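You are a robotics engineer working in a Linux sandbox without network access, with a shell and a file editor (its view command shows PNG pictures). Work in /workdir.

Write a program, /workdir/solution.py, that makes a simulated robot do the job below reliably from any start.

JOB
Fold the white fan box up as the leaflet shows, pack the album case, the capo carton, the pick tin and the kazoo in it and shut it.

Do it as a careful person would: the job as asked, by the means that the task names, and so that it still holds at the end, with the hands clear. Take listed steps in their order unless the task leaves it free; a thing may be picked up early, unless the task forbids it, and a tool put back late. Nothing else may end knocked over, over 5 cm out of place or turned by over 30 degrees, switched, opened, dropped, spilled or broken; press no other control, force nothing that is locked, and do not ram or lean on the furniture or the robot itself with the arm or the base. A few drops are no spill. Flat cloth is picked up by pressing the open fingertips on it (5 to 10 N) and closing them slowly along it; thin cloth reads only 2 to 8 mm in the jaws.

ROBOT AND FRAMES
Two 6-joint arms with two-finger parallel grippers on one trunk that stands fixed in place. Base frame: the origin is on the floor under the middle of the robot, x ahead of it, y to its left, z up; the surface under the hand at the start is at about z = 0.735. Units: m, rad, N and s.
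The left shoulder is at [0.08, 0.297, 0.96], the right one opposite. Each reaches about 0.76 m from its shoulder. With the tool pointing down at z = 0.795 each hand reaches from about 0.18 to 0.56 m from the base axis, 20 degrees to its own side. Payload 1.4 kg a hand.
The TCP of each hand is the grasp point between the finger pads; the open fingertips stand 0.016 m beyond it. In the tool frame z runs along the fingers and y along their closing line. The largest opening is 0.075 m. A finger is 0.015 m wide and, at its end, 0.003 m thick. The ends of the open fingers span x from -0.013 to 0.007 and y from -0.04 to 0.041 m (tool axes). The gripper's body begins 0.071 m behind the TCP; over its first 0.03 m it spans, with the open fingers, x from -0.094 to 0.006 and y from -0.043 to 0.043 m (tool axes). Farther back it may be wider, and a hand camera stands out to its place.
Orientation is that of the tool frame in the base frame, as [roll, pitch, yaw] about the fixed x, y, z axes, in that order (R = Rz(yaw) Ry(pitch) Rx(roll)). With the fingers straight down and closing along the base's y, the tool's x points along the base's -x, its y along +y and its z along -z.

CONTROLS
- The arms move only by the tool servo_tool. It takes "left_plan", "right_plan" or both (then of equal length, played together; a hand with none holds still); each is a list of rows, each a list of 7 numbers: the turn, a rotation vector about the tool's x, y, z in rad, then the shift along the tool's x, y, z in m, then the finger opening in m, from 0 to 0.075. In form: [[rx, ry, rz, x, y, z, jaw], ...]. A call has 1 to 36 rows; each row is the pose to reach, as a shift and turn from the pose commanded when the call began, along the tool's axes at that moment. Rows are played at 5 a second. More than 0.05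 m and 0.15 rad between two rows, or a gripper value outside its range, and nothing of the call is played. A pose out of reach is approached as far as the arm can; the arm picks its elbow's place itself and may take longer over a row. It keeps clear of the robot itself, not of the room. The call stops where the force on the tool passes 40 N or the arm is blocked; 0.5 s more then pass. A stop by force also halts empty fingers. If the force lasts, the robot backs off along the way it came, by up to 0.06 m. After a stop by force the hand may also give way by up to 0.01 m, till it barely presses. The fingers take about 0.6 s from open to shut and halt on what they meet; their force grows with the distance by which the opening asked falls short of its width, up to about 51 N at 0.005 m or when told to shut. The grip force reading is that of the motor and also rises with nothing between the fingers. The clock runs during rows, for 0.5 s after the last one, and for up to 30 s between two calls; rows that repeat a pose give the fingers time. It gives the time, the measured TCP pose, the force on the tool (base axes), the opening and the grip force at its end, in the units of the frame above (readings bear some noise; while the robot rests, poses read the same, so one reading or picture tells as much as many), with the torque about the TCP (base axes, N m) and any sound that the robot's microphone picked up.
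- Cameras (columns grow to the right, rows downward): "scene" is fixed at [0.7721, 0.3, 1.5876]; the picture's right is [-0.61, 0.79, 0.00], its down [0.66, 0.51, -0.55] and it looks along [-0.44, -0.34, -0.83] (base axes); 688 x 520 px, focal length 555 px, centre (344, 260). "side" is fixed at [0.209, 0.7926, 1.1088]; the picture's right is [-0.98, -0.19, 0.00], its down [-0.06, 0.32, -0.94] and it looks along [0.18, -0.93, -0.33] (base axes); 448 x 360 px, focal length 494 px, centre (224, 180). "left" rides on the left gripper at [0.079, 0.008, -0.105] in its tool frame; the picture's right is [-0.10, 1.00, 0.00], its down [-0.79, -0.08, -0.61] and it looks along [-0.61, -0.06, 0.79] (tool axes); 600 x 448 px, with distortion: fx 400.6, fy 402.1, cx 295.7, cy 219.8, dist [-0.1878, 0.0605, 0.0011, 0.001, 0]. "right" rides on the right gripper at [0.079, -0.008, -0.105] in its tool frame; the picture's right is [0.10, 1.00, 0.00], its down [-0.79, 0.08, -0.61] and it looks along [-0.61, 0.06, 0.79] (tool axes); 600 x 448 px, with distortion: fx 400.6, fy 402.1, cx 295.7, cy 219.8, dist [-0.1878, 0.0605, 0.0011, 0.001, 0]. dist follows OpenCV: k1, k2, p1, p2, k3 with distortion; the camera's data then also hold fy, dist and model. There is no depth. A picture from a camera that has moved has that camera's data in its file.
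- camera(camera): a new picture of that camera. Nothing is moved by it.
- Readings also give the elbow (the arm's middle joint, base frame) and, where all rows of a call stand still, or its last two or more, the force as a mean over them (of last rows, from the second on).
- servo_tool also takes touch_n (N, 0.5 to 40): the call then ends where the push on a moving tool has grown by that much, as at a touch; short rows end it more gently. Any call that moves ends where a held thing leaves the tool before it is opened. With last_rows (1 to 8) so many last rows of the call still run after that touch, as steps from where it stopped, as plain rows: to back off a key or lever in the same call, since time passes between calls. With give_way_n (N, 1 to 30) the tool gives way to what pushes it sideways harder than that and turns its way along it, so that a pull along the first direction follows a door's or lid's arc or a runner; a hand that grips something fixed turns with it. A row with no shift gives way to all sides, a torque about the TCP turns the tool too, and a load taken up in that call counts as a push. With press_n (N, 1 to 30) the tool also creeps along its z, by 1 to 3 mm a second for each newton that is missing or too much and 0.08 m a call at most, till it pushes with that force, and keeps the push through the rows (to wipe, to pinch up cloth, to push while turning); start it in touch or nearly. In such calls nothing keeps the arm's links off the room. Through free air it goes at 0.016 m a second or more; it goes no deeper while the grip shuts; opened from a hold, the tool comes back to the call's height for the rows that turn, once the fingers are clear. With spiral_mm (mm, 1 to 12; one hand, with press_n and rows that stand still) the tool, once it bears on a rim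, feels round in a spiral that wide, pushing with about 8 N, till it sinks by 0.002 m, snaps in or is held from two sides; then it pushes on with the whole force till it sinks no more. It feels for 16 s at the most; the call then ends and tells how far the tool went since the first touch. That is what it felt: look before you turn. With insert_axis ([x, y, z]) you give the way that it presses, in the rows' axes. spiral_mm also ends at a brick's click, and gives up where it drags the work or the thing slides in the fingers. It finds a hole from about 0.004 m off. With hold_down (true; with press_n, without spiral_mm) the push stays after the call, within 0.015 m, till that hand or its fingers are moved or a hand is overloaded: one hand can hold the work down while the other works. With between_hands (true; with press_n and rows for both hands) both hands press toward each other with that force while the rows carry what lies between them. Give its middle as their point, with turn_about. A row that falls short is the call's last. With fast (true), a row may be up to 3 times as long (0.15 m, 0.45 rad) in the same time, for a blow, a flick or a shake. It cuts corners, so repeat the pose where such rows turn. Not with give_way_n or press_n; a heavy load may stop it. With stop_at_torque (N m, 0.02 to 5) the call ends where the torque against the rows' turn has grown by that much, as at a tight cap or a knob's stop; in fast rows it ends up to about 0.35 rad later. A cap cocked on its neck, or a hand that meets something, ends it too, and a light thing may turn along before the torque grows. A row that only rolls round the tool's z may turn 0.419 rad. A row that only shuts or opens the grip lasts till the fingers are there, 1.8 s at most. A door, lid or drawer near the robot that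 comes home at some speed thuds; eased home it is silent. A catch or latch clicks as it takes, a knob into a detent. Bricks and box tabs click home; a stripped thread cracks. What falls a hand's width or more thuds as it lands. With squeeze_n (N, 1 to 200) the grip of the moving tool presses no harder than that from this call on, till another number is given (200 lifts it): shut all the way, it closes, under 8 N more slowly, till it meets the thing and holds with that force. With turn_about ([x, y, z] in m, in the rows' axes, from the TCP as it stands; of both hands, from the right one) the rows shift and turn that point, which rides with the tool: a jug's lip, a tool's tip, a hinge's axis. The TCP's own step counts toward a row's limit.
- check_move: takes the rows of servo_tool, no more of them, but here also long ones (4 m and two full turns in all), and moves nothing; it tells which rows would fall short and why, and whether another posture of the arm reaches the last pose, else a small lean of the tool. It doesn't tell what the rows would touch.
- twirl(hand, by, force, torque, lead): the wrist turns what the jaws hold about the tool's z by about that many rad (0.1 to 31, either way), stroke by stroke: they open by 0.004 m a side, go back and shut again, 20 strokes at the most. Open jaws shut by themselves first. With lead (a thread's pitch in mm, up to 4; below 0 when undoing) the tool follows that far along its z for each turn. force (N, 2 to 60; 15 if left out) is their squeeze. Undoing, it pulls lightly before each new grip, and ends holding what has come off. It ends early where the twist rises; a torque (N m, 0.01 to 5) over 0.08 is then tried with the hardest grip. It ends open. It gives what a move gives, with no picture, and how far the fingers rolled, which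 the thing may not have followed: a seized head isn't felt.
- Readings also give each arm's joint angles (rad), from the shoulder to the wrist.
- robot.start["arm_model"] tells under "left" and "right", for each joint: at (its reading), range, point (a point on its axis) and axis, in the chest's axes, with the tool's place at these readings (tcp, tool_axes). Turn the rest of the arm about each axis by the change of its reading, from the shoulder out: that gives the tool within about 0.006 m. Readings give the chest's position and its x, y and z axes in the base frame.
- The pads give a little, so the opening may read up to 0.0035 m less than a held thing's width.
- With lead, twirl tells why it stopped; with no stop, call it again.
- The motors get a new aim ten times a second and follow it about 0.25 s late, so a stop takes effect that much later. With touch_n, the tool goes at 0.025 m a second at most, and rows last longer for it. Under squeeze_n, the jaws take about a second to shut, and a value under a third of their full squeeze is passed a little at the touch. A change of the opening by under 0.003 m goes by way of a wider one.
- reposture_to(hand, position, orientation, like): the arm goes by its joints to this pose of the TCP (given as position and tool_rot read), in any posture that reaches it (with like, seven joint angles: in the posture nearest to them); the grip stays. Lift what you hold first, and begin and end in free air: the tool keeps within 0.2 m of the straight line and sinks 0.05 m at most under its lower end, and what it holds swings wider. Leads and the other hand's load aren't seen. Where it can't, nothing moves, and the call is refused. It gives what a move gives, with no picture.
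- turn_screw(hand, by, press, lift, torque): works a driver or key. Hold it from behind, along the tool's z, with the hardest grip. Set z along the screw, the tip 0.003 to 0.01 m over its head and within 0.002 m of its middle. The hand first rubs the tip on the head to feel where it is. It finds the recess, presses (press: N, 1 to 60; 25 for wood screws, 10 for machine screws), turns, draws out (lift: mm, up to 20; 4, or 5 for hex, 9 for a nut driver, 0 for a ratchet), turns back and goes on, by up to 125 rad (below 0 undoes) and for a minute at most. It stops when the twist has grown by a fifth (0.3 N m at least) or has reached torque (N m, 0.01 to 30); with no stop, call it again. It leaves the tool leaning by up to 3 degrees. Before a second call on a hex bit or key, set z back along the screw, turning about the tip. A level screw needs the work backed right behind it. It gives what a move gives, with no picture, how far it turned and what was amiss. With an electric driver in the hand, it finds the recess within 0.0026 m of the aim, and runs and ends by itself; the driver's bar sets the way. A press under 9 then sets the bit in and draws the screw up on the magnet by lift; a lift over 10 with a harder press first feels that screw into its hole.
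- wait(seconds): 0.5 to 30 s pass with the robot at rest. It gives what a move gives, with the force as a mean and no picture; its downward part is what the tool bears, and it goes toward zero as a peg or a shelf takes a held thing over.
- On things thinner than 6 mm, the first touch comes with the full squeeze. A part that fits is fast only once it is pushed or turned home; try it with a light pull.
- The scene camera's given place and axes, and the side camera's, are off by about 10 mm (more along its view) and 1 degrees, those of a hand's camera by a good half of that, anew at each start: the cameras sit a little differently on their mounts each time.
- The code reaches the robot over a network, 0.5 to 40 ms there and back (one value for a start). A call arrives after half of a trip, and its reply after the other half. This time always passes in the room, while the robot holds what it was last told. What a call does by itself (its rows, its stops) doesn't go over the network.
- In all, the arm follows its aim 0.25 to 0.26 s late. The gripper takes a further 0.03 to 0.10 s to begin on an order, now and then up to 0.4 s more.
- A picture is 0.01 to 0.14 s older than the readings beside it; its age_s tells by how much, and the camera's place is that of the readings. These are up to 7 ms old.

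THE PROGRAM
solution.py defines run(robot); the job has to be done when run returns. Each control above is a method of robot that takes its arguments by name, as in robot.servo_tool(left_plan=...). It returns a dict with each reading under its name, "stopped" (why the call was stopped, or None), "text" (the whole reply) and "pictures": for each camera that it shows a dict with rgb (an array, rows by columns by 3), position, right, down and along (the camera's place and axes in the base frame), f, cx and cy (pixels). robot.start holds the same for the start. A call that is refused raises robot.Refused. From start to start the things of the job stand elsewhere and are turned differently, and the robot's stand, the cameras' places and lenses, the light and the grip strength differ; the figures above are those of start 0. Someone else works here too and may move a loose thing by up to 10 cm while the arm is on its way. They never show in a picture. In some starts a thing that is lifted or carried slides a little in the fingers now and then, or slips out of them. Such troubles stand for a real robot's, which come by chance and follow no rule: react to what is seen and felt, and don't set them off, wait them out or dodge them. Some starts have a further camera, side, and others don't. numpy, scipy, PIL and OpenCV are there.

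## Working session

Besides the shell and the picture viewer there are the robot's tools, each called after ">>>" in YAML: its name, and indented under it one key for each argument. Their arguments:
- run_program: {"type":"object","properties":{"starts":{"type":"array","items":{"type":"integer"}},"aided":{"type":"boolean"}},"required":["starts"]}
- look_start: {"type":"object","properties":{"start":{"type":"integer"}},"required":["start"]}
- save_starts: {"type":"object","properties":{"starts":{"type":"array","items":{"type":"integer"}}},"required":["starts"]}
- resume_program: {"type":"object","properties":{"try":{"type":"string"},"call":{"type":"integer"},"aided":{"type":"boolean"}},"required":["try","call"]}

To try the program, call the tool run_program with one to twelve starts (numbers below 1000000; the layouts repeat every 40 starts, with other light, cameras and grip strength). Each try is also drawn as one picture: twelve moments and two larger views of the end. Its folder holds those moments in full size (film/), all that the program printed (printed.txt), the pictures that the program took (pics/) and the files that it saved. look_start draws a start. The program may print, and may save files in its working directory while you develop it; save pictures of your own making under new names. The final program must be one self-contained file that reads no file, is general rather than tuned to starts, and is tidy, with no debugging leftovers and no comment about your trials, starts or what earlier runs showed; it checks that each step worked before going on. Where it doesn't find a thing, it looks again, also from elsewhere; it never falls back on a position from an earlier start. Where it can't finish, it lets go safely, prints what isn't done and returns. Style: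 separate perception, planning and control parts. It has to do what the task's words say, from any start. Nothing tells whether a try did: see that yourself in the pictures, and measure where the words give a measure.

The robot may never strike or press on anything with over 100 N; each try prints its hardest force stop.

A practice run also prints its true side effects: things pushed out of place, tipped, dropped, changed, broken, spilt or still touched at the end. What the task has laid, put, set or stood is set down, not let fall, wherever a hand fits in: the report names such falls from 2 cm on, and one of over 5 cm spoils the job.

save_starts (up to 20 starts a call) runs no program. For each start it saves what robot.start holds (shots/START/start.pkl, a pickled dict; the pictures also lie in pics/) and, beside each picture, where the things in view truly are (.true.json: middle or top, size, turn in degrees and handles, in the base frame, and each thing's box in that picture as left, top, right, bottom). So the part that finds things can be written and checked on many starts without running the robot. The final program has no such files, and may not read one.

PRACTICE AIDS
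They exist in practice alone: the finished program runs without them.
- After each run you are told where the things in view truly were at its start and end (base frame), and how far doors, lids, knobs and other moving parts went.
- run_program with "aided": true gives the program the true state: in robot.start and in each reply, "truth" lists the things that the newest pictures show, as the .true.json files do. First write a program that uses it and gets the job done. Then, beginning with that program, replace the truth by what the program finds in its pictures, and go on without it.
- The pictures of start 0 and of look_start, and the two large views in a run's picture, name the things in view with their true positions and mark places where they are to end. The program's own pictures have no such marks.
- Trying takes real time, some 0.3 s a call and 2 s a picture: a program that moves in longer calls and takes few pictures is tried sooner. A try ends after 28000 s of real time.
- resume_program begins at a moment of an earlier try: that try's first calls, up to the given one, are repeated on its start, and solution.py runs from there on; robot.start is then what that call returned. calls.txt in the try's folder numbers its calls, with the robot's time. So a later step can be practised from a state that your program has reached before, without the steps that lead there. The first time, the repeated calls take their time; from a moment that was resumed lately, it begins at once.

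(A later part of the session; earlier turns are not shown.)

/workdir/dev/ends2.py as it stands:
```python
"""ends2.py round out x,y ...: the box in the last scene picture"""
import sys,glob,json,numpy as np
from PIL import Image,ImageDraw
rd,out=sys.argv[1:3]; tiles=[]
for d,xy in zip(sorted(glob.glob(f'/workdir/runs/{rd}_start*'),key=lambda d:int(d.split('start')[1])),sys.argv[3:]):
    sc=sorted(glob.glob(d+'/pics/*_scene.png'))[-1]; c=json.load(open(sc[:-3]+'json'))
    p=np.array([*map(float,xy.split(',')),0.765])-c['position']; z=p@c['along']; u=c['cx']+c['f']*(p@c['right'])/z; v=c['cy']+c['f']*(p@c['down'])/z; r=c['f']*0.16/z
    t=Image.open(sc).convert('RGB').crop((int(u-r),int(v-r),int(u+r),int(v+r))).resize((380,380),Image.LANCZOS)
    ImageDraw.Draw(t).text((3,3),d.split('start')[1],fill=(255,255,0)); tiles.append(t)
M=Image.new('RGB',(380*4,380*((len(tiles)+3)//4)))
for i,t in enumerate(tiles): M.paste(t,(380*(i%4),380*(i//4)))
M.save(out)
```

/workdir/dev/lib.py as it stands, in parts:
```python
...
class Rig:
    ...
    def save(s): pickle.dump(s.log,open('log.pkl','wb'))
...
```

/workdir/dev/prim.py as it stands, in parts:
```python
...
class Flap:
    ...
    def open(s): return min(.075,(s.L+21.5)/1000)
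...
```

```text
truly, at the start (base frame, m): white fan box middle [0.436, -0.204, 0.736], turned -168.0 degrees; album case middle [0.357, 0.149, 0.754], turned -83.0 degrees; white fan box inside top [0.436, -0.206, 0.738], turned -168.0 degrees; capo carton middle [0.432, 0.159, 0.755], turned -80.0 degrees; pick tin middle [0.28, 0.138, 0.753], turned -87.0 degrees; kazoo middle [0.502, 0.169, 0.756], turned -86.0 degrees; goods board middle [0.391, 0.153, 0.739], turned -82.0 degrees; white fan box right front ear middle [0.298, -0.123, 0.736], turned to -0.0 degrees (shut 90.0, open 0.0); white fan box right side middle [0.32, -0.229, 0.736], turned to 0.0 degrees (shut 90.0, open 0.0); white fan box front wall middle [0.413, -0.098, 0.736], turned to -0.0 degrees (shut 90.0, open 0.0); white fan box wall top middle [0.407, -0.069, 0.736], turned to -0.0 degrees (shut 90.0, open 0.0); white fan box inner wall middle [0.401, -0.04, 0.736], turned to -0.0 degrees (shut 90.0, open 0.0); white fan box right back ear middle [0.343, -0.334, 0.736], turned to 0.0 degrees (shut 90.0, open 0.0); white fan box back wall middle [0.458, -0.31, 0.736], turned to -0.0 degrees (shut 90.0, open 0.0); white fan box left front ear middle [0.529, -0.075, 0.736], turned to -0.0 degrees (shut 90.0, open 0.0); white fan box left side middle [0.551, -0.18, 0.736], turned to 0.0 degrees (shut 90.0, open 0.0)
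truly, at the end (base frame, m): white fan box middle [0.41, -0.114, 0.736], turned 175.0 degrees; album case middle [0.363, -0.145, 0.748], turned -99.0 degrees; white fan box inside top [0.41, -0.116, 0.738], turned 175.0 degrees; capo carton middle [0.387, -0.079, 0.749], turned -6.0 degrees; pick tin middle [0.418, -0.157, 0.747], turned -91.0 degrees; kazoo middle [0.466, -0.131, 0.75], turned -95.0 degrees; white fan box right back ear middle [0.341, -0.187, 0.763], turned to 89.5 degrees (shut 90.0, open 0.0); white fan box back wall middle [0.403, -0.196, 0.763], turned to 89.0 degrees (shut 90.0, open 0.0); white fan box left back ear middle [0.466, -0.198, 0.763], turned to 89.5 degrees (shut 90.0, open 0.0); white fan box lid middle [0.41, -0.12, 0.787], turned to 93.1 degrees (shut 90.0, open 0.0); white fan box right lid wing middle [0.323, -0.11, 0.766], turned to 90.0 degrees (shut 90.0, open 0.0); white fan box right side middle [0.319, -0.106, 0.763], turned to 89.5 degrees (shut 90.0, open 0.0); goods board middle [0.391, 0.153, 0.739], turned -82.0 degrees; white fan box left lid wing middle [0.497, -0.125, 0.766], turned to 89.6 degrees (shut 90.0, open 0.0); white fan box left side middle [0.502, -0.122, 0.763], turned to 89.5 degrees (shut 90.0, open 0.0); white fan box wall top middle [0.417, -0.036, 0.79], turned to 81.7 degrees (shut 90.0, open 0.0)
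truly, parts that move: white fan box right front ear turns from 90 (shut) to 0 (open) degrees: -0 at the start, -0 to 143.2 on the way, 89.6 at the end; white fan box right side turns from 90 (shut) to 0 (open) degrees: 0 at the start, -0.1 to 129.4 on the way, 89.5 at the end; white fan box front wall turns from 90 (shut) to 0 (open) degrees: -0 at the start, -0.3 to 90.5 on the way, 89.5 at the end; white fan box wall top turns from 90 (shut) to 0 (open) degrees: -0 at the start, -0.1 to 107 on the way, 81.7 at the end; white fan box inner wall turns from 90 (shut) to 0 (open) degrees: -0 at the start, -0 to 101.1 on the way, 97.5 at the end; white fan box right back ear turns from 90 (shut) to 0 (open) degrees: 0 at the start, -0.1 to 149.8 on the way, 89.5 at the end; white fan box back wall turns from 90 (shut) to 0 (open) degrees: -0 at the start, -0.3 to 90.5 on the way, 89 at the end; white fan box left front ear turns from 90 (shut) to 0 (open) degrees: -0 at the start, -0 to 145.2 on the way, 89.6 at the end
The box is folded, packed and shut.

start 141: the program ran to its end; ended at 1062 s after 438 calls; force stops 1, the hardest at 40 N; side effects: none; picture: runs/112_start141/film.png
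truly, at the start (base frame, m): white fan box middle [0.341, -0.051, 0.736], turned 176.0 degrees; album case middle [0.356, 0.273, 0.754], turned -93.0 degrees; white fan box inside top [0.341, -0.053, 0.738], turned 176.0 degrees; capo carton middle [0.431, 0.27, 0.755], turned -90.0 degrees; pick tin middle [0.278, 0.275, 0.753], turned -96.0 degrees; kazoo middle [0.501, 0.268, 0.756], turned -96.0 degrees; white fan box right side middle [0.223, -0.044, 0.736], turned to 0.0 degrees (shut 90.0, open 0.0); goods board middle [0.39, 0.271, 0.739], turned -92.0 degrees; white fan box right front ear middle [0.23, 0.064, 0.736], turned to -0.0 degrees (shut 90.0, open 0.0); white fan box front wall middle [0.348, 0.057, 0.736], turned to -0.0 degrees (shut 90.0, open 0.0); white fan box wall top middle [0.35, 0.087, 0.736], turned to -0.0 degrees (shut 90.0, open 0.0); white fan box inner wall middle [0.352, 0.116, 0.736], turned to -0.0 degrees (shut 90.0, open 0.0); white fan box right back ear middle [0.217, -0.151, 0.736], turned to 0.0 degrees (shut 90.0, open 0.0); white fan box back wall middle [0.335, -0.159, 0.736], turned to -0.0 degrees (shut 90.0, open 0.0); white fan box left side middle [0.459, -0.058, 0.736], turned to 0.0 degrees (shut 90.0, open 0.0); white fan box left front ear middle [0.466, 0.049, 0.736], turned to -0.0 degrees (shut 90.0, open 0.0)
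truly, at the end (base frame, m): white fan box middle [0.398, -0.129, 0.736], turned 173.0 degrees; white fan box inside top [0.398, -0.131, 0.738], turned 173.0 degrees; capo carton middle [0.387, -0.095, 0.749], turned -7.0 degrees; pick tin middle [0.408, -0.168, 0.747], turned 83.0 degrees; kazoo middle [0.457, -0.148, 0.75], turned -95.0 degrees; white fan box right back ear middle [0.327, -0.2, 0.763], turned to 89.6 degrees (shut 90.0, open 0.0); goods board middle [0.389, 0.271, 0.739], turned -92.0 degrees; white fan box back wall middle [0.388, -0.21, 0.763], turned to 89.9 degrees (shut 90.0, open 0.0); white fan box left back ear middle [0.451, -0.214, 0.763], turned to 89.6 degrees (shut 90.0, open 0.0); white fan box lid middle [0.397, -0.134, 0.786], turned to 92.5 degrees (shut 90.0, open 0.0); white fan box right lid wing middle [0.312, -0.121, 0.766], turned to 92.0 degrees (shut 90.0, open 0.0); white fan box right side middle [0.307, -0.118, 0.763], turned to 89.5 degrees (shut 90.0, open 0.0); white fan box left lid wing middle [0.484, -0.142, 0.766], turned to 91.5 degrees (shut 90.0, open 0.0); white fan box left side middle [0.489, -0.14, 0.763], turned to 89.5 degrees (shut 90.0, open 0.0); white fan box wall top middle [0.407, -0.051, 0.79], turned to 81.7 degrees (shut 90.0, open 0.0); white fan box lid flap middle [0.406, -0.058, 0.761], turned to 87.7 degrees (shut 90.0, open 0.0)
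truly, parts that move: white fan box right side turns from 90 (shut) to 0 (open) degrees: 0 at the start, 0 to 129.9 on the way, 89.5 at the end; white fan box right front ear turns from 90 (shut) to 0 (open) degrees: -0 at the start, -0 to 142.3 on the way, 89.6 at the end; white fan box front wall turns from 90 (shut) to 0 (open) degrees: -0 at the start, -0.4 to 90.5 on the way, 89.5 at the end; white fan box wall top turns from 90 (shut) to 0 (open) degrees: -0 at the start, -0.2 to 106.9 on the way, 81.7 at the end; white fan box inner wall turns from 90 (shut) to 0 (open) degrees: -0 at the start, -0 to 98.7 on the way, 97.4 at the end; white fan box right back ear turns from 90 (shut) to 0 (open) degrees: 0 at the start, -0.9 to 145 on the way, 89.6 at the end; white fan box back wall turns from 90 (shut) to 0 (open) degrees: -0 at the start, -0.2 to 90.5 on the way, 89.9 at the end; white fan box left side turns from 90 (shut) to 0 (open) degrees: 0 at the start, 0 to 131 on the way, 89.5 at the end
The box is folded, packed and shut.

start 142: the program ran to its end; ended at 1117 s after 459 calls; force stops 1, the hardest at 40 N; side effects: none; picture: runs/112_start142/film.png
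truly, at the start (base frame, m): white fan box middle [0.362, -0.142, 0.736], turned 177.0 degrees; album case middle [0.355, 0.201, 0.754], turned -95.0 degrees; white fan box inside top [0.362, -0.144, 0.738], turned 177.0 degrees; capo carton middle [0.431, 0.196, 0.755], turned -92.0 degrees; pick tin middle [0.278, 0.207, 0.753], turned -99.0 degrees; kazoo middle [0.501, 0.191, 0.756], turned -98.0 degrees; white fan box front wall middle [0.368, -0.034, 0.736], turned to -0.0 degrees (shut 90.0, open 0.0); white fan box right side middle [0.244, -0.136, 0.736], turned to 0.0 degrees (shut 90.0, open 0.0); white fan box right front ear middle [0.25, -0.028, 0.736], turned to -0.0 degrees (shut 90.0, open 0.0); white fan box wall top middle [0.369, -0.004, 0.736], turned to -0.0 degrees (shut 90.0, open 0.0); goods board middle [0.389, 0.199, 0.739], turned -94.0 degrees; white fan box inner wall middle [0.371, 0.025, 0.736], turned to -0.0 degrees (shut 90.0, open 0.0); white fan box back wall middle [0.356, -0.25, 0.736], turned to -0.0 degrees (shut 90.0, open 0.0); white fan box right back ear middle [0.238, -0.243, 0.736], turned to 0.0 degrees (shut 90.0, open 0.0); white fan box left side middle [0.48, -0.148, 0.736], turned to 0.0 degrees (shut 90.0, open 0.0); white fan box left front ear middle [0.485, -0.041, 0.736], turned to -0.0 degrees (shut 90.0, open 0.0)
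truly, at the end (base frame, m): white fan box middle [0.393, -0.093, 0.736], turned 177.0 degrees; album case middle [0.348, -0.126, 0.748], turned -97.0 degrees; white fan box inside top [0.393, -0.095, 0.738], turned 177.0 degrees; capo carton middle [0.375, -0.06, 0.749], turned -3.0 degrees; pick tin middle [0.41, -0.141, 0.747], turned -88.0 degrees; kazoo middle [0.452, -0.098, 0.75], turned -93.0 degrees; white fan box right back ear middle [0.327, -0.168, 0.763], turned to 89.6 degrees (shut 90.0, open 0.0); goods board middle [0.389, 0.199, 0.739], turned -94.0 degrees; white fan box back wall middle [0.389, -0.175, 0.763], turned to 90.0 degrees (shut 90.0, open 0.0); white fan box left back ear middle [0.451, -0.175, 0.763], turned to 89.6 degrees (shut 90.0, open 0.0); white fan box right lid wing middle [0.307, -0.091, 0.766], turned to 90.8 degrees (shut 90.0, open 0.0); white fan box lid middle [0.393, -0.098, 0.786], turned to 92.5 degrees (shut 90.0, open 0.0); white fan box right side middle [0.302, -0.088, 0.763], turned to 89.5 degrees (shut 90.0, open 0.0); white fan box left lid wing middle [0.479, -0.101, 0.766], turned to 92.2 degrees (shut 90.0, open 0.0); white fan box left side middle [0.485, -0.098, 0.763], turned to 89.5 degrees (shut 90.0, open 0.0)
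truly, parts that move: white fan box front wall turns from 90 (shut) to 0 (open) degrees: -0 at the start, -0.9 to 90.5 on the way, 89.5 at the end; white fan box right side turns from 90 (shut) to 0 (open) degrees: 0 at the start, 0 to 130.9 on the way, 89.5 at the end; white fan box right front ear turns from 90 (shut) to 0 (open) degrees: -0 at the start, -0 to 144.5 on the way, 89.6 at the end; white fan box wall top turns from 90 (shut) to 0 (open) degrees: -0 at the start, -0.1 to 107.4 on the way, 81.1 at the end; white fan box inner wall turns from 90 (shut) to 0 (open) degrees: -0 at the start, -0 to 108.8 on the way, 98 at the end; white fan box back wall turns from 90 (shut) to 0 (open) degrees: -0 at the start, -0.3 to 90.5 on the way, 90 at the end; white fan box right back ear turns from 90 (shut) to 0 (open) degrees: 0 at the start, -0.4 to 149.2 on the way, 89.6 at the end; white fan box left side turns from 90 (shut) to 0 (open) degrees: 0 at the start, 0 to 131.7 on the way, 89.5 at the end
The box is folded, packed and shut.

start 143: the program ran to its end; ended at 1187 s after 490 calls; force stops 0; side effects: none; picture: runs/112_start143/film.png
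truly, at the start (base frame, m): white fan box middle [0.415, -0.066, 0.736], turned -179.0 degrees; album case middle [0.409, 0.233, 0.754], turned -86.0 degrees; white fan box inside top [0.415, -0.068, 0.738], turned -179.0 degrees; capo carton middle [0.485, 0.24, 0.755], turned -83.0 degrees; pick tin middle [0.331, 0.226, 0.753], turned -89.0 degrees; kazoo middle [0.554, 0.246, 0.756], turned -89.0 degrees; white fan box right side middle [0.297, -0.068, 0.736], turned to 0.0 degrees (shut 90.0, open 0.0); white fan box right front ear middle [0.295, 0.04, 0.736], turned to -0.0 degrees (shut 90.0, open 0.0); white fan box right back ear middle [0.298, -0.175, 0.736], turned to 0.0 degrees (shut 90.0, open 0.0); white fan box front wall middle [0.413, 0.042, 0.736], turned to -0.0 degrees (shut 90.0, open 0.0); white fan box back wall middle [0.416, -0.174, 0.736], turned to -0.0 degrees (shut 90.0, open 0.0); goods board middle [0.443, 0.236, 0.739], turned -85.0 degrees; white fan box wall top middle [0.413, 0.072, 0.736], turned to -0.0 degrees (shut 90.0, open 0.0); white fan box inner wall middle [0.412, 0.101, 0.736], turned to -0.0 degrees (shut 90.0, open 0.0); white fan box right lid wing middle [0.31, -0.282, 0.736], turned to 0.0 degrees (shut 90.0, open 0.0); white fan box left side middle [0.533, -0.064, 0.736], turned to 0.0 degrees (shut 90.0, open 0.0)
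truly, at the end (base frame, m): white fan box middle [0.423, -0.068, 0.736], turned 172.0 degrees; album case middle [0.377, -0.098, 0.748], turned -98.0 degrees; white fan box inside top [0.422, -0.07, 0.738], turned 172.0 degrees; capo carton middle [0.411, -0.033, 0.749], turned -8.0 degrees; pick tin middle [0.433, -0.107, 0.747], turned -97.0 degrees; kazoo middle [0.481, -0.084, 0.75], turned -100.0 degrees; white fan box right back ear middle [0.35, -0.138, 0.763], turned to 89.5 degrees (shut 90.0, open 0.0); goods board middle [0.443, 0.236, 0.739], turned -85.0 degrees; white fan box back wall middle [0.411, -0.15, 0.763], turned to 87.7 degrees (shut 90.0, open 0.0); white fan box left back ear middle [0.474, -0.154, 0.763], turned to 89.5 degrees (shut 90.0, open 0.0); white fan box lid middle [0.422, -0.075, 0.788], turned to 93.3 degrees (shut 90.0, open 0.0); white fan box right lid wing middle [0.335, -0.06, 0.768], turned to 89.0 degrees (shut 90.0, open 0.0); white fan box right side middle [0.332, -0.056, 0.763], turned to 89.7 degrees (shut 90.0, open 0.0); white fan box left lid wing middle [0.508, -0.084, 0.768], turned to 89.8 degrees (shut 90.0, open 0.0); white fan box left side middle [0.513, -0.08, 0.763], turned to 89.7 degrees (shut 90.0, open 0.0)
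truly, parts that move: white fan box right side turns from 90 (shut) to 0 (open) degrees: 0 at the start, 0 to 129.3 on the way, 89.7 at the end; white fan box right front ear turns from 90 (shut) to 0 (open) degrees: -0 at the start, -0 to 138.1 on the way, 89.6 at the end; white fan box right back ear turns from 90 (shut) to 0 (open) degrees: 0 at the start, -0.4 to 148.2 on the way, 89.5 at the end; white fan box front wall turns from 90 (shut) to 0 (open) degrees: -0 at the start, -0.1 to 90.5 on the way, 89.5 at the end; white fan box back wall turns from 90 (shut) to 0 (open) degrees: -0 at the start, -2.3 to 90.5 on the way, 87.7 at the end; white fan box wall top turns from 90 (shut) to 0 (open) degrees: -0 at the start, -0.2 to 107.9 on the way, 82.4 at the end; white fan box inner wall turns from 90 (shut) to 0 (open) degrees: -0 at the start, -0.1 to 108.9 on the way, 96.7 at the end; white fan box right lid wing turns from 90 (shut) to 0 (open) degrees: 0 at the start, 0 to 154.5 on the way, 89 at the end
The box is folded, packed and shut.
```

```bash
cd /workdir; ls runs/112_start141/pics/*.png | tail -14; python dev/ends2.py 112 /tmp/ends112b.png .361,-.189 .355,-.072 .385,-.152 .404,-.122 .407,-.143 .374,-.016 .424,-.017 .381,-.084 .41,-.114 .398,-.129 .393,-.093 .423,-.068
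python - <<'EOF'
import glob
from PIL import Image,ImageDraw
fs=sorted(glob.glob('/workdir/runs/112_start141/pics/*.png'))[-9:]
M=Image.new('RGB',(1500,1122))
for i,f in enumerate(fs):
    t=Image.open(f).convert('RGB').resize((500,374)); ImageDraw.Draw(t).text((3,3),f.split('/')[-1],fill=(255,255,0)); M.paste(t,(500*(i%3),374*(i//3)))
M.save('/tmp/s141.png')
EOF
```

```text
runs/112_start141/pics/425_left.png
runs/112_start141/pics/430_left.png
runs/112_start141/pics/435_left.png
runs/112_start141/pics/437_left.png
runs/112_start141/pics/439_left.png
runs/112_start141/pics/443_left.png
runs/112_start141/pics/447_left.png
runs/112_start141/pics/449_left.png
runs/112_start141/pics/452_right.png
runs/112_start141/pics/455_left.png
runs/112_start141/pics/459_left.png
runs/112_start141/pics/460_right.png
runs/112_start141/pics/475_scene.png
runs/112_start141/pics/476_right.png
```

View /tmp/s141.png

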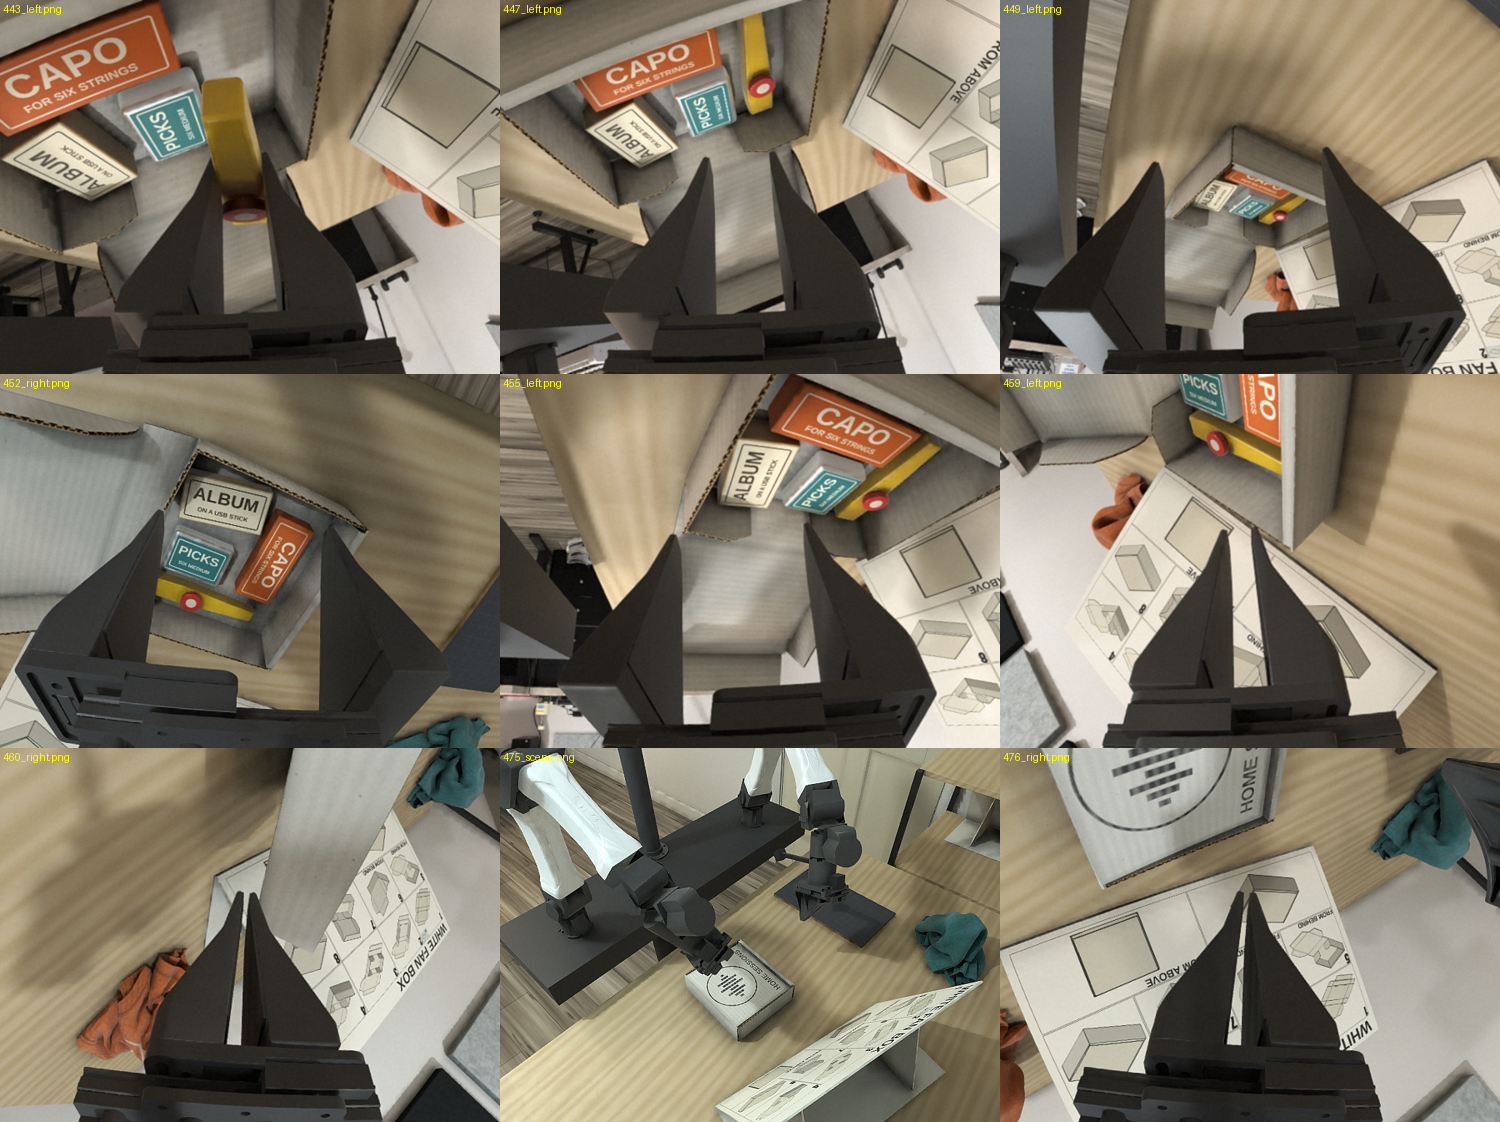

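View /tmp/ends112b.png

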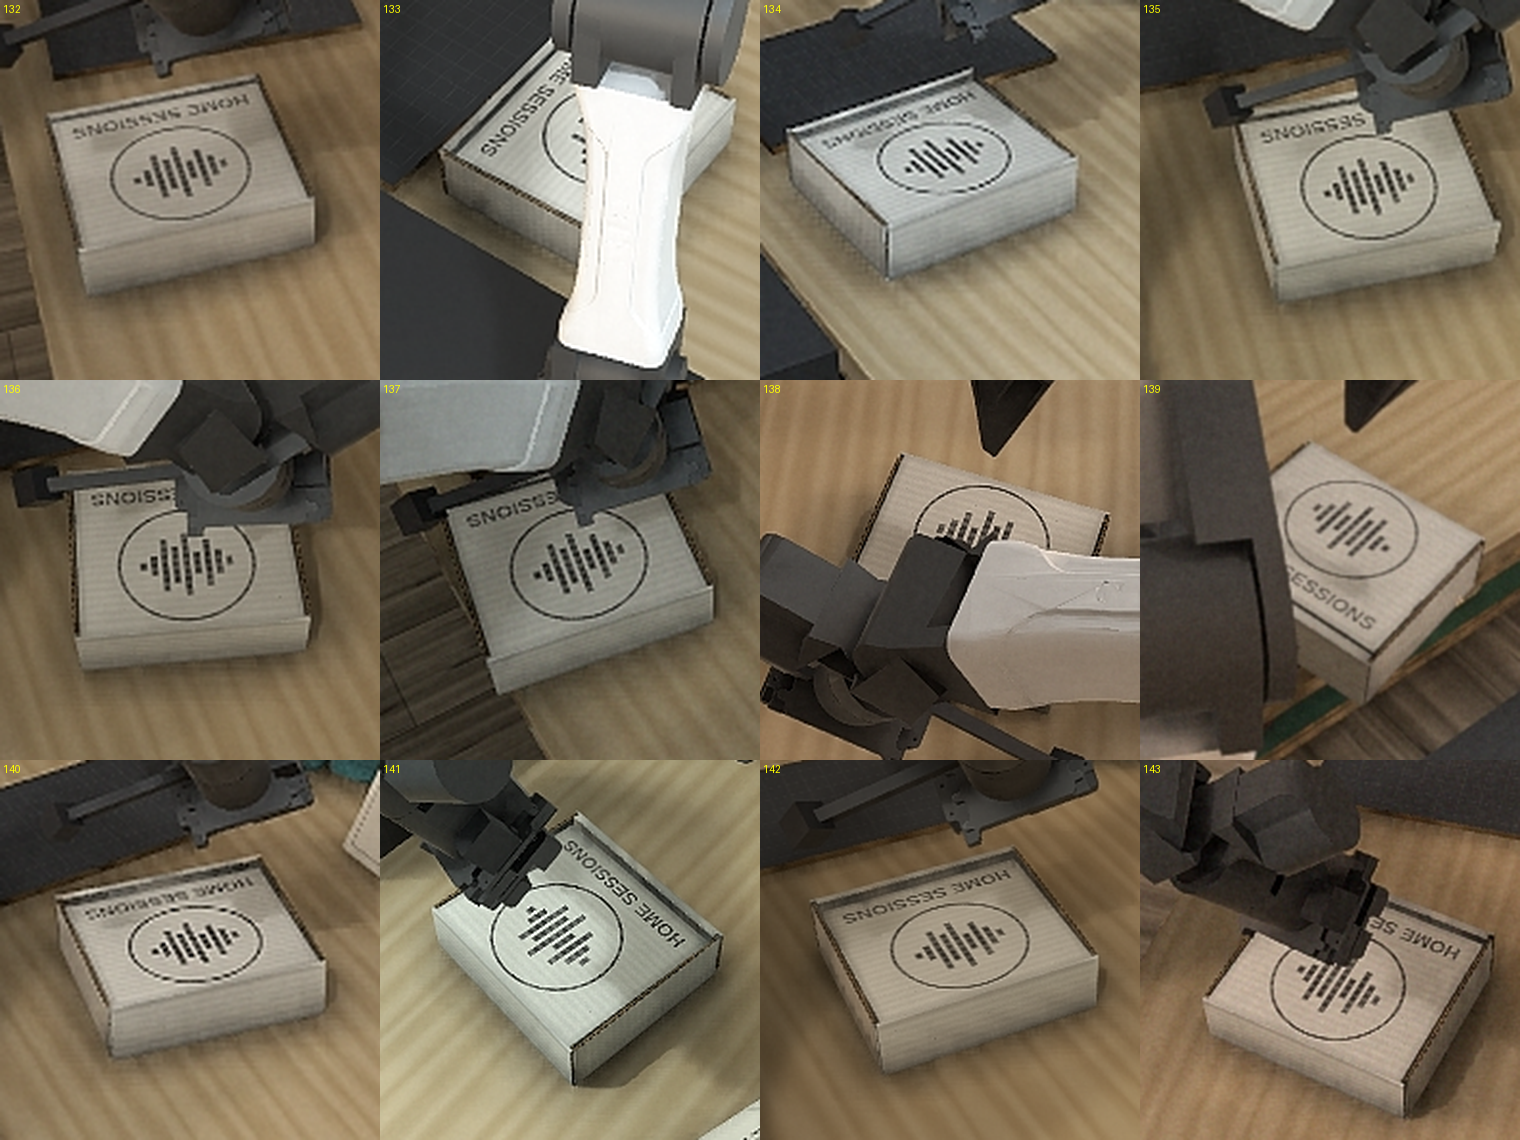

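```bash
cd /workdir && sed -n 1,60p solution.py; grep -n -i "print(\|open(\|truth\|debug\|TODO\|pickle\|trial\|earlier run\|start [0-9]" solution.py; grep -n "^# [A-Z]" solution.py; awk 'length>120' solution.py | wc -l; python -m pyflakes solution.py 2>&1 | head
```

```text
"""Folds the white fan box, packs the four goods into it and shuts it.

Lengths are in mm, forces in N, joint angles in rad and all other angles in degrees.
The box frame has its origin on the table under the middle of the box's base, u (x) toward the far side wall,
v (y) toward the front wall and z up.

Parts: geometry, models (arm, box, goods), perception, planning, control, skills and the job itself.
"""
import copy
import itertools
import re
from contextlib import suppress
from dataclasses import dataclass, field, replace

import cv2
import numpy as np
from scipy.ndimage import gaussian_filter1d, maximum_filter1d
from scipy.spatial.transform import Rotation

# ======================================================================================================================
# Geometry
# ======================================================================================================================

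X, Y, Z = np.eye(3)
TABLE_Z = 735.0


class Unfinished(Exception):
    """A step of the job could not be done."""


def sin(degrees):
    return np.sin(np.radians(degrees))


def cos(degrees):
    return np.cos(np.radians(degrees))


def angle_of(x, y):
    return np.degrees(np.arctan2(y, x))


def wrap(degrees, period=360):
    return (degrees + period / 2) % period - period / 2


def length(vector):
    return float(np.linalg.norm(vector))


def unit(vector):
    return np.asarray(vector, float) / max(length(vector), 1e-9)


def cross(a, b):
    return np.array([a[1] * b[2] - a[2] * b[1], a[2] * b[0] - a[0] * b[2], a[0] * b[1] - a[1] * b[0]])


def rotation(vector):
1063:    def is_open(self, points):
1174:    best = scores.max(0) * (distances <= 1) * is_open(apply(frame, cells))
3620:        print("The box is folded, packed and shut.")
3622:        print(f"Stopped, as {reason}. Not done: {', '.join(step[0] for step in job.steps) or 'all steps'}.")
21:# Geometry
161:# Model of the arms
180:# Blocks that hold the arm's bodies: link, lower corner, upper corner.
313:# Model of the box
429:# Model of the goods
457:# The slots leave room for the fingers beside each good when they are filled in this order, and for the wings and flap.
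458:# A kazoo that finds no room on the floor is laid on top of the others.
468:# Perception: pictures and edges
624:# Perception: where the box is and how the arms and cameras truly stand
836:# The outline of an open finger as the hand's camera sees it: x, distance from the pad's plane, z.
956:# Perception: searching the table, and what stands on it
1080:# Perception: the goods
1200:# Perception: keeping track of the box
1332:# Planning: paths of a hand
1444:# Planning: the parts that a hand can play. Their paths are in the box frame.
2187:# Planning: which hand does a step in which style, where the box must be for it, and how the hands get there
2537:# Control
2709:# Skills: looking, getting into position and moving the box
2712:# Yaw, leans along u and v, the v looked at and the height of the views that tell how each arm truly stands.
2994:# Skills: folding
2999:# Angles with their spreads: what the rolling of the inner wall should leave, what it may leave instead, a shut lid.
3367:# Skills: packing
3564:# The job
0
python3.13: No module named pyflakes
```

```bash
cd /workdir && cat src/n_pack.py
```

```text
from l_worker import *
# ======================================================================================================================
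# Skills: packing
# ======================================================================================================================


class Packer(Worker):
    def __init__(self, robot):
        super().__init__(robot)
        self.goods = {}       # where each good was last seen
        self.handled = []     # the name of a good for each time that it was reached for
        self.released = {}    # where in the box each good was let go of
        self.settled = {list(GOODS)[-1]}   # the goods that may stay wherever they lie in the box

    # ---- Looking

    def note_good(self, good, view, middle, span):
        sighting = sight_resting_good(self.tracker.belief, self.planner.room, view, good, middle, span)
        if sighting:
            self.goods[good.name] = sighting.frame
        return sighting

    def views_of_goods(self, is_box_first):
        """Pictures from one place after another, each with the middle and the span of the area that it shows."""
        board, box = self.planner.room.board[:3, 3], self.tracker.box[:3, 3]
        at_box = [("left", box), ("right", box)]
        at_board = [("left", board), ("left", (board + box) / 2)]
        around = [("right", box - 150 * Y), ("left", board + 130 * Y),
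                  ("left", board - 100 * X), ("left", board + 100 * X)]
        for hand, middle in (at_box + at_board if is_box_first else at_board + at_box) + around:
            spot = apply(inverse(self.tracker.box), middle)[:2]
            worth, parts = self.choose(looking_task(hand, -20 * SIDE[hand], -10, 0, spot, 170, OPEN_BOX))
            if worth > 0:
                self.hover(parts)
                yield self.rig.view(hand), middle, 220
        yield from ((view, (board + box) / 2, 380) for view in self.search_views())

    def find_good(self, good):
        for view, middle, span in self.views_of_goods(good.name in self.handled):
            for other in GOODS.values():
                if other.name not in self.goods:
                    self.note_good(other, view, middle, span)
            if good.name in self.goods:
                return
        if good.name not in self.released:
            raise Unfinished(f"the {good.name} can't be found")
        # It was let go of in the box and lies nowhere else, so it's hidden in there.
        self.goods[good.name] = self.tracker.box @ self.released[good.name]

    def is_packed(self, good):
        """Whether a good was last seen in the box, and in its slot as long as that matters."""
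        if good.name not in self.goods:
            return False
        frame = inverse(self.tracker.box) @ self.goods[good.name]
        points, wanted = apply(frame, good.corners), apply(good.place_in_box, good.corners)
        if good.name in self.settled or self.handled.count(good.name) > 1:
            return block_distance(points, *PACKING_SPACE).max() < 8
        miss = np.linalg.norm(points[:, None] - wanted, axis=-1).min(1).max()
        return block_distance(points, *PACKING_SPACE).max() < 0 and miss < 22

    def aim_at_good(self, picker, view):
        """The picker for the good as the hand sees it now; None if the good isn't under the hand."""
        good, expected = picker.good, self.goods.pop(picker.good.name)
        sighting = self.note_good(good, view, expected[:3, 3], 130)
        if not sighting:
            return None
        seen = picker.over(inverse(self.tracker.box) @ sighting.frame)
        distance, angle = separation(picker.rest, seen.rest)
        return seen if distance < 15 and angle < 12 else None

    def neighbours(self, good, view):
        """Points on the rims of the goods that a view shows around a good, in the box frame."""
        middle, rims = self.goods[good.name][:3, 3], [np.empty((0, 3))]
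        for other in GOODS.values():
            sighting = other != good and sight_resting_good(self.tracker.belief, self.planner.room,
                                                            view, other, middle, 100)
            if sighting:
                rims.append(apply(inverse(self.tracker.box) @ sighting.frame, other.rim))
        return np.vstack(rims)

    # ---- Handling

    def holds_good(self, handler):
        return 10 < self.rig.width(handler.hand) < handler.good.size[0] + 9 and self.rig.grip_force(handler.hand) > 5

    def is_down(self, handler):
        """Whether the fingertips have reached what the good lies on."""
        return self.felt(handler, handler.tip())[1] < handler.tip_height + 11

    def get_over(self, good):
        """Brings a hand close over a good. Returns its parts for taking and placing it; none if it's packed already."""
        for _ in range(5):
            if good.name not in self.goods:
                self.find_good(good)
                if self.is_packed(good):
                    return ()
            parts = self.planner.plan_handling(good, self.goods[good.name])
            if not parts:
                del self.goods[good.name]
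                break
            self.hover(parts[:1])
            view = self.rig.view(parts[0].hand)
            picker = self.aim_at_good(parts[0], view)
            if self.is_packed(good):
                return ()
            if picker:
                picker = picker.beside(self.neighbours(good, view))
                self.do((picker, picker.approach()))
                closer = self.aim_at_good(picker, self.rig.view(picker.hand))
                if closer:
                    return closer, parts[1].following(closer)
                self.do((picker, [picker.hover()]))
        raise Interrupted(f"no hand can get at the {good.name}")

    def take_good(self, picker):
        self.handled.append(picker.good.name)
        lag = self.lag(picker) * [1, 1, 0]
        for shift in (0, 3, -3):
            aimed = picker.moved(lag + shift * picker.rest[:3, 0])
            self.do((aimed, aimed.touch_down()))
            if self.is_down(picker):
                break
        else:
            raise Interrupted(f"a finger finds no room beside the {picker.good.name}")
        self.do((aimed, aimed.close()), squeeze=picker.SQUEEZE)
        if not self.await_grip(picker, picker.SQUEEZE / 2) or not self.holds_good(picker):
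            raise Interrupted(f"the {picker.good.name} isn't between the fingers")
        self.released.pop(picker.good.name, None)

    def carry_good(self, handler, ways):
        self.looked = set()
        self.rig.move({handler.hand: ways}, self.tracker.box, holding=True)
        if not self.holds_good(handler):
            raise Interrupted(f"the {handler.good.name} has slipped out of the fingers")

    def set_down(self, placer, dodges=(0,)):
        aimed = placer
        for dodge in dodges:
            before, aimed = aimed, placer.moved(dodge * placer.rest[:3, 0])
            self.carry_good(aimed, [before.at(36, stride=12), aimed.at(36, stride=12), Way(rows=1)])
            aimed = aimed.moved(self.lag(aimed) * [1, 1, 0])
            self.carry_good(aimed, aimed.touch_down())
            if self.is_down(aimed):
                break
        self.goods[placer.good.name] = self.tracker.box @ aimed.rest
        self.do((aimed, aimed.let_go(self.rig.width(placer.hand))))

    def bring_to_box(self, picker, placer):
        planned = self.tracker.box
        self.carry_good(placer, self.planner.way_over(picker, placer))
        self.tracker.unsettle(2, 0.7, 0.5)
        if not self.sees_box(placer.hand) and not self.sees_box("scene"):
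            raise Interrupted("the box isn't in sight")
        if separation(planned, self.tracker.box)[0] > 10:
            self.carry_good(placer, [placer.at(HIGH_CARRY), Way(rows=2)])
        self.set_down(placer, placer.good.dodges)
        self.released[placer.good.name] = placer.rest

    def put_back(self, picker, origin):
        """Sets a good that can't be brought to its slot down where it was taken from."""
        picker = picker.over(inverse(self.tracker.box) @ origin)
        here = inverse(self.tracker.box) @ self.rig.measured(picker.hand)
        lifted = Way(shifted(here, max(0, HIGH_CARRY + 20 - here[2, 3]) * Z), [], 0)
        self.carry_good(picker, [lifted, picker.at(HIGH_CARRY)])
        self.set_down(picker)

    def pack(self, name):
        good, names = GOODS[name], list(GOODS)
        self.make_room(name, [self.planner.stages[other][0] for other in names[names.index(name):]])
        parts = self.get_over(good)
        if not parts:
            return True
        picker, placer = parts
        self.take_good(picker)
        origin = self.goods[name]
        try:
            self.bring_to_box(picker, placer)
        except Interrupted:
            if self.holds_good(picker):
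                self.put_back(picker, origin)
            raise
        view, expected = self.rig.view(placer.hand), self.goods.pop(name)
        self.tracker.unsettle(3, 1, 0.5)
        self.tracker.correct([view])
        self.note_good(good, view, expected[:3, 3], 100)
        return self.is_packed(good)

    def check_contents(self, _):
        """Looks for all goods anew, and packs those that don't lie in the box."""
        self.goods.clear()
        self.settled = set(GOODS)
        for name, good in GOODS.items():
            if name not in self.goods:
                self.find_good(good)
        strays = [name for name, good in GOODS.items() if not self.is_packed(good)]
        return all([self.pack(name) for name in strays])
```

>>> run_program:
  starts: [144,145,146,147,148,149,150,151,152,153,154,155]

```text
start 144: the program ran to its end; ended at 1118 s after 445 calls; force stops 0; side effects: none; picture: runs/113_start144/film.png
truly, at the start (base frame, m): white fan box middle [0.421, -0.135, 0.736], turned -173.0 degrees; album case middle [0.356, 0.22, 0.754], turned -91.0 degrees; white fan box inside top [0.421, -0.136, 0.738], turned -173.0 degrees; capo carton middle [0.432, 0.22, 0.755], turned -88.0 degrees; pick tin middle [0.278, 0.22, 0.753], turned -95.0 degrees; kazoo middle [0.502, 0.22, 0.756], turned -94.0 degrees; white fan box right front ear middle [0.291, -0.042, 0.736], turned to -0.0 degrees (shut 90.0, open 0.0); goods board middle [0.39, 0.22, 0.739], turned -90.0 degrees; white fan box right side middle [0.304, -0.149, 0.736], turned to 0.0 degrees (shut 90.0, open 0.0); white fan box front wall middle [0.408, -0.027, 0.736], turned to -0.0 degrees (shut 90.0, open 0.0); white fan box wall top middle [0.405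, 0.002, 0.736], turned to -0.0 degrees (shut 90.0, open 0.0); white fan box inner wall middle [0.401, 0.032, 0.736], turned to -0.0 degrees (shut 90.0, open 0.0); white fan box right back ear middle [0.317, -0.256, 0.736], turned to 0.0 degrees (shut 90.0, open 0.0); white fan box left front ear middle [0.525, -0.014, 0.736], turned to -0.0 degrees (shut 90.0, open 0.0); white fan box back wall middle [0.434, -0.242, 0.736], turned to -0.0 degrees (shut 90.0, open 0.0); white fan box left side middle [0.539, -0.12, 0.736], turned to 0.0 degrees (shut 90.0, open 0.0)
truly, at the end (base frame, m): white fan box middle [0.481, -0.03, 0.736], turned 159.0 degrees; album case middle [0.425, -0.046, 0.748], turned -114.0 degrees; white fan box inside top [0.481, -0.031, 0.738], turned 159.0 degrees; capo carton middle [0.475, 0.008, 0.749], turned -20.0 degrees; pick tin middle [0.475, -0.069, 0.747], turned -109.0 degrees; kazoo middle [0.532, -0.053, 0.75], turned -115.0 degrees; goods board middle [0.39, 0.22, 0.739], turned -90.0 degrees; white fan box right back ear middle [0.395, -0.08, 0.763], turned to 89.5 degrees (shut 90.0, open 0.0); white fan box back wall middle [0.452, -0.107, 0.763], turned to 87.6 degrees (shut 90.0, open 0.0); white fan box right front ear middle [0.452, 0.066, 0.763], turned to 89.6 degrees (shut 90.0, open 0.0); white fan box left back ear middle [0.511, -0.125, 0.763], turned to 89.5 degrees (shut 90.0, open 0.0)
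truly, parts that move: white fan box right front ear turns from 90 (shut) to 0 (open) degrees: -0 at the start, -0.9 to 142 on the way, 89.6 at the end; white fan box right side turns from 90 (shut) to 0 (open) degrees: 0 at the start, 0 to 130.4 on the way, 89.7 at the end; white fan box front wall turns from 90 (shut) to 0 (open) degrees: -0 at the start, -1 to 90.5 on the way, 89.5 at the end; white fan box wall top turns from 90 (shut) to 0 (open) degrees: -0 at the start, -0.1 to 109.4 on the way, 83 at the end; white fan box inner wall turns from 90 (shut) to 0 (open) degrees: -0 at the start, -0.1 to 108.4 on the way, 96.2 at the end; white fan box right back ear turns from 90 (shut) to 0 (open) degrees: 0 at the start, -0.5 to 147.6 on the way, 89.5 at the end; white fan box left front ear turns from 90 (shut) to 0 (open) degrees: -0 at the start, -0 to 142.7 on the way, 89.6 at the end; white fan box back wall turns from 90 (shut) to 0 (open) degrees: -0 at the start, -0.4 to 90.5 on the way, 87.6 at the end
The box is folded, packed and shut.

start 145: the program ran to its end; ended at 1068 s after 430 calls; force stops 0; side effects: none; picture: runs/113_start145/film.png
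truly, at the start (base frame, m): white fan box middle [0.37, -0.101, 0.736], turned 132.0 degrees; album case middle [0.358, 0.244, 0.754], turned -97.0 degrees; white fan box inside top [0.368, -0.102, 0.738], turned 132.0 degrees; capo carton middle [0.433, 0.237, 0.755], turned -94.0 degrees; pick tin middle [0.28, 0.251, 0.753], turned -100.0 degrees; kazoo middle [0.503, 0.231, 0.756], turned -99.0 degrees; white fan box right side middle [0.29, -0.013, 0.736], turned to 0.0 degrees (shut 90.0, open 0.0); white fan box right back ear middle [0.211, -0.085, 0.736], turned to 0.0 degrees (shut 90.0, open 0.0); white fan box right front ear middle [0.37, 0.059, 0.736], turned to -0.0 degrees (shut 90.0, open 0.0); white fan box back wall middle [0.289, -0.173, 0.736], turned to -0.0 degrees (shut 90.0, open 0.0); goods board middle [0.391, 0.241, 0.739], turned -95.0 degrees; white fan box front wall middle [0.45, -0.028, 0.736], turned to -0.0 degrees (shut 90.0, open 0.0); white fan box right lid wing middle [0.138, -0.165, 0.736], turned to 0.0 degrees (shut 90.0, open 0.0); white fan box wall top middle [0.472, -0.008, 0.736], turned to -0.0 degrees (shut 90.0, open 0.0); white fan box inner wall middle [0.494, 0.011, 0.736], turned to 0.0 degrees (shut 90.0, open 0.0); white fan box lid middle [0.213, -0.242, 0.736], turned to -0.0 degrees (shut 90.0, open 0.0)
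truly, at the end (base frame, m): white fan box middle [0.406, -0.071, 0.736], turned -168.0 degrees; album case middle [0.372, -0.116, 0.748], turned -78.0 degrees; white fan box inside top [0.406, -0.073, 0.738], turned -168.0 degrees; capo carton middle [0.375, -0.046, 0.749], turned 13.0 degrees; pick tin middle [0.427, -0.105, 0.747], turned -78.0 degrees; kazoo middle [0.463, -0.066, 0.75], turned 104.0 degrees; goods board middle [0.392, 0.241, 0.739], turned -95.0 degrees; white fan box right back ear middle [0.362, -0.161, 0.763], turned to 89.6 degrees (shut 90.0, open 0.0); white fan box back wall middle [0.423, -0.151, 0.763], turned to 89.9 degrees (shut 90.0, open 0.0); white fan box right lid wing middle [0.321, -0.093, 0.766], turned to 90.1 degrees (shut 90.0, open 0.0); white fan box right side middle [0.316, -0.091, 0.763], turned to 89.5 degrees (shut 90.0, open 0.0); white fan box lid middle [0.407, -0.076, 0.786], turned to 92.4 degrees (shut 90.0, open 0.0); white fan box left back ear middle [0.483, -0.135, 0.763], turned to 89.6 degrees (shut 90.0, open 0.0)
truly, parts that move: white fan box right side turns from 90 (shut) to 0 (open) degrees: 0 at the start, 0 to 127.9 on the way, 89.5 at the end; white fan box right back ear turns from 90 (shut) to 0 (open) degrees: 0 at the start, 0 to 148 on the way, 89.6 at the end; white fan box right front ear turns from 90 (shut) to 0 (open) degrees: -0 at the start, -0 to 137.8 on the way, 89.6 at the end; white fan box back wall turns from 90 (shut) to 0 (open) degrees: -0 at the start, -0.2 to 90.5 on the way, 89.9 at the end; white fan box front wall turns from 90 (shut) to 0 (open) degrees: -0 at the start, -0.2 to 90.5 on the way, 89.5 at the end; white fan box right lid wing turns from 90 (shut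) to 0 (open) degrees: 0 at the start, 0 to 152.7 on the way, 90.1 at the end; white fan box wall top turns from 90 (shut) to 0 (open) degrees: -0 at the start, -0.2 to 107.6 on the way, 81.3 at the end; white fan box inner wall turns from 90 (shut) to 0 (open) degrees: 0 at the start, 0 to 109 on the way, 97.8 at the end
The box is folded, packed and shut.

start 146: the program ran to its end; ended at 1042 s after 424 calls; force stops 0; side effects: none; picture: runs/113_start146/film.png
truly, at the start (base frame, m): white fan box middle [0.32, -0.114, 0.736], turned 172.0 degrees; album case middle [0.306, 0.22, 0.754], turned -91.0 degrees; white fan box inside top [0.32, -0.116, 0.738], turned 172.0 degrees; capo carton middle [0.382, 0.22, 0.755], turned -88.0 degrees; pick tin middle [0.228, 0.22, 0.753], turned -95.0 degrees; kazoo middle [0.452, 0.22, 0.756], turned -94.0 degrees; goods board middle [0.34, 0.22, 0.739], turned -90.0 degrees; white fan box right front ear middle [0.218, 0.008, 0.736], turned to -0.0 degrees (shut 90.0, open 0.0); white fan box front wall middle [0.335, -0.007, 0.736], turned to -0.0 degrees (shut 90.0, open 0.0); white fan box right side middle [0.203, -0.098, 0.736], turned to 0.0 degrees (shut 90.0, open 0.0); white fan box inner wall middle [0.343, 0.052, 0.736], turned to -0.0 degrees (shut 90.0, open 0.0); white fan box wall top middle [0.339, 0.022, 0.736], turned to -0.0 degrees (shut 90.0, open 0.0); white fan box right back ear middle [0.189, -0.205, 0.736], turned to 0.0 degrees (shut 90.0, open 0.0); white fan box back wall middle [0.305, -0.222, 0.736], turned to -0.0 degrees (shut 90.0, open 0.0); white fan box left front ear middle [0.452, -0.024, 0.736], turned to -0.0 degrees (shut 90.0, open 0.0);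 white fan box left side middle [0.437, -0.131, 0.736], turned to 0.0 degrees (shut 90.0, open 0.0)
truly, at the end (base frame, m): white fan box middle [0.397, -0.153, 0.736], turned 175.0 degrees; album case middle [0.349, -0.186, 0.748], turned -95.0 degrees; white fan box inside top [0.397, -0.155, 0.738], turned 175.0 degrees; capo carton middle [0.384, -0.121, 0.749], turned -6.0 degrees; pick tin middle [0.406, -0.194, 0.747], turned 89.0 degrees; kazoo middle [0.454, -0.169, 0.75], turned -96.0 degrees; white fan box right back ear middle [0.328, -0.226, 0.763], turned to 89.5 degrees (shut 90.0, open 0.0); white fan box back wall middle [0.389, -0.236, 0.763], turned to 87.6 degrees (shut 90.0, open 0.0); goods board middle [0.34, 0.22, 0.739], turned -90.0 degrees; white fan box right lid wing middle [0.31, -0.149, 0.769], turned to 91.8 degrees (shut 90.0, open 0.0); white fan box lid middle [0.396, -0.16, 0.79], turned to 92.2 degrees (shut 90.0, open 0.0); white fan box left back ear middle [0.452, -0.237, 0.763], turned to 89.5 degrees (shut 90.0, open 0.0); white fan box right side middle [0.305, -0.145, 0.763], turned to 89.5 degrees (shut 90.0, open 0.0); white fan box left lid wing middle [0.482, -0.165, 0.769], turned to 91.7 degrees (shut 90.0, open 0.0); white fan box left side middle [0.488, -0.161, 0.763], turned to 89.5 degrees (shut 90.0, open 0.0); white fan box wall top middle [0.404, -0.075, 0.79], turned to 81.6 degrees (shut 90.0, open 0.0)
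truly, parts that move: white fan box right front ear turns from 90 (shut) to 0 (open) degrees: -0 at the start, -0.9 to 142.8 on the way, 89.6 at the end; white fan box front wall turns from 90 (shut) to 0 (open) degrees: -0 at the start, -0.8 to 90.5 on the way, 89.5 at the end; white fan box right side turns from 90 (shut) to 0 (open) degrees: 0 at the start, 0 to 131.8 on the way, 89.5 at the end; white fan box inner wall turns from 90 (shut) to 0 (open) degrees: -0 at the start, -0.1 to 98.7 on the way, 97.5 at the end; white fan box wall top turns from 90 (shut) to 0 (open) degrees: -0 at the start, -0.1 to 107.2 on the way, 81.6 at the end; white fan box right back ear turns from 90 (shut) to 0 (open) degrees: 0 at the start, -0.9 to 149.4 on the way, 89.5 at the end; white fan box back wall turns from 90 (shut) to 0 (open) degrees: -0 at the start, -0.4 to 90.5 on the way, 87.6 at the end; white fan box left front ear turns from 90 (shut) to 0 (open) degrees: -0 at the start, -0.1 to 136.8 on the way, 89.6 at the end
The box is folded, packed and shut.

start 147: the program ran to its end; ended at 1105 s after 448 calls; force stops 0; side effects: none; picture: runs/113_start147/film.png
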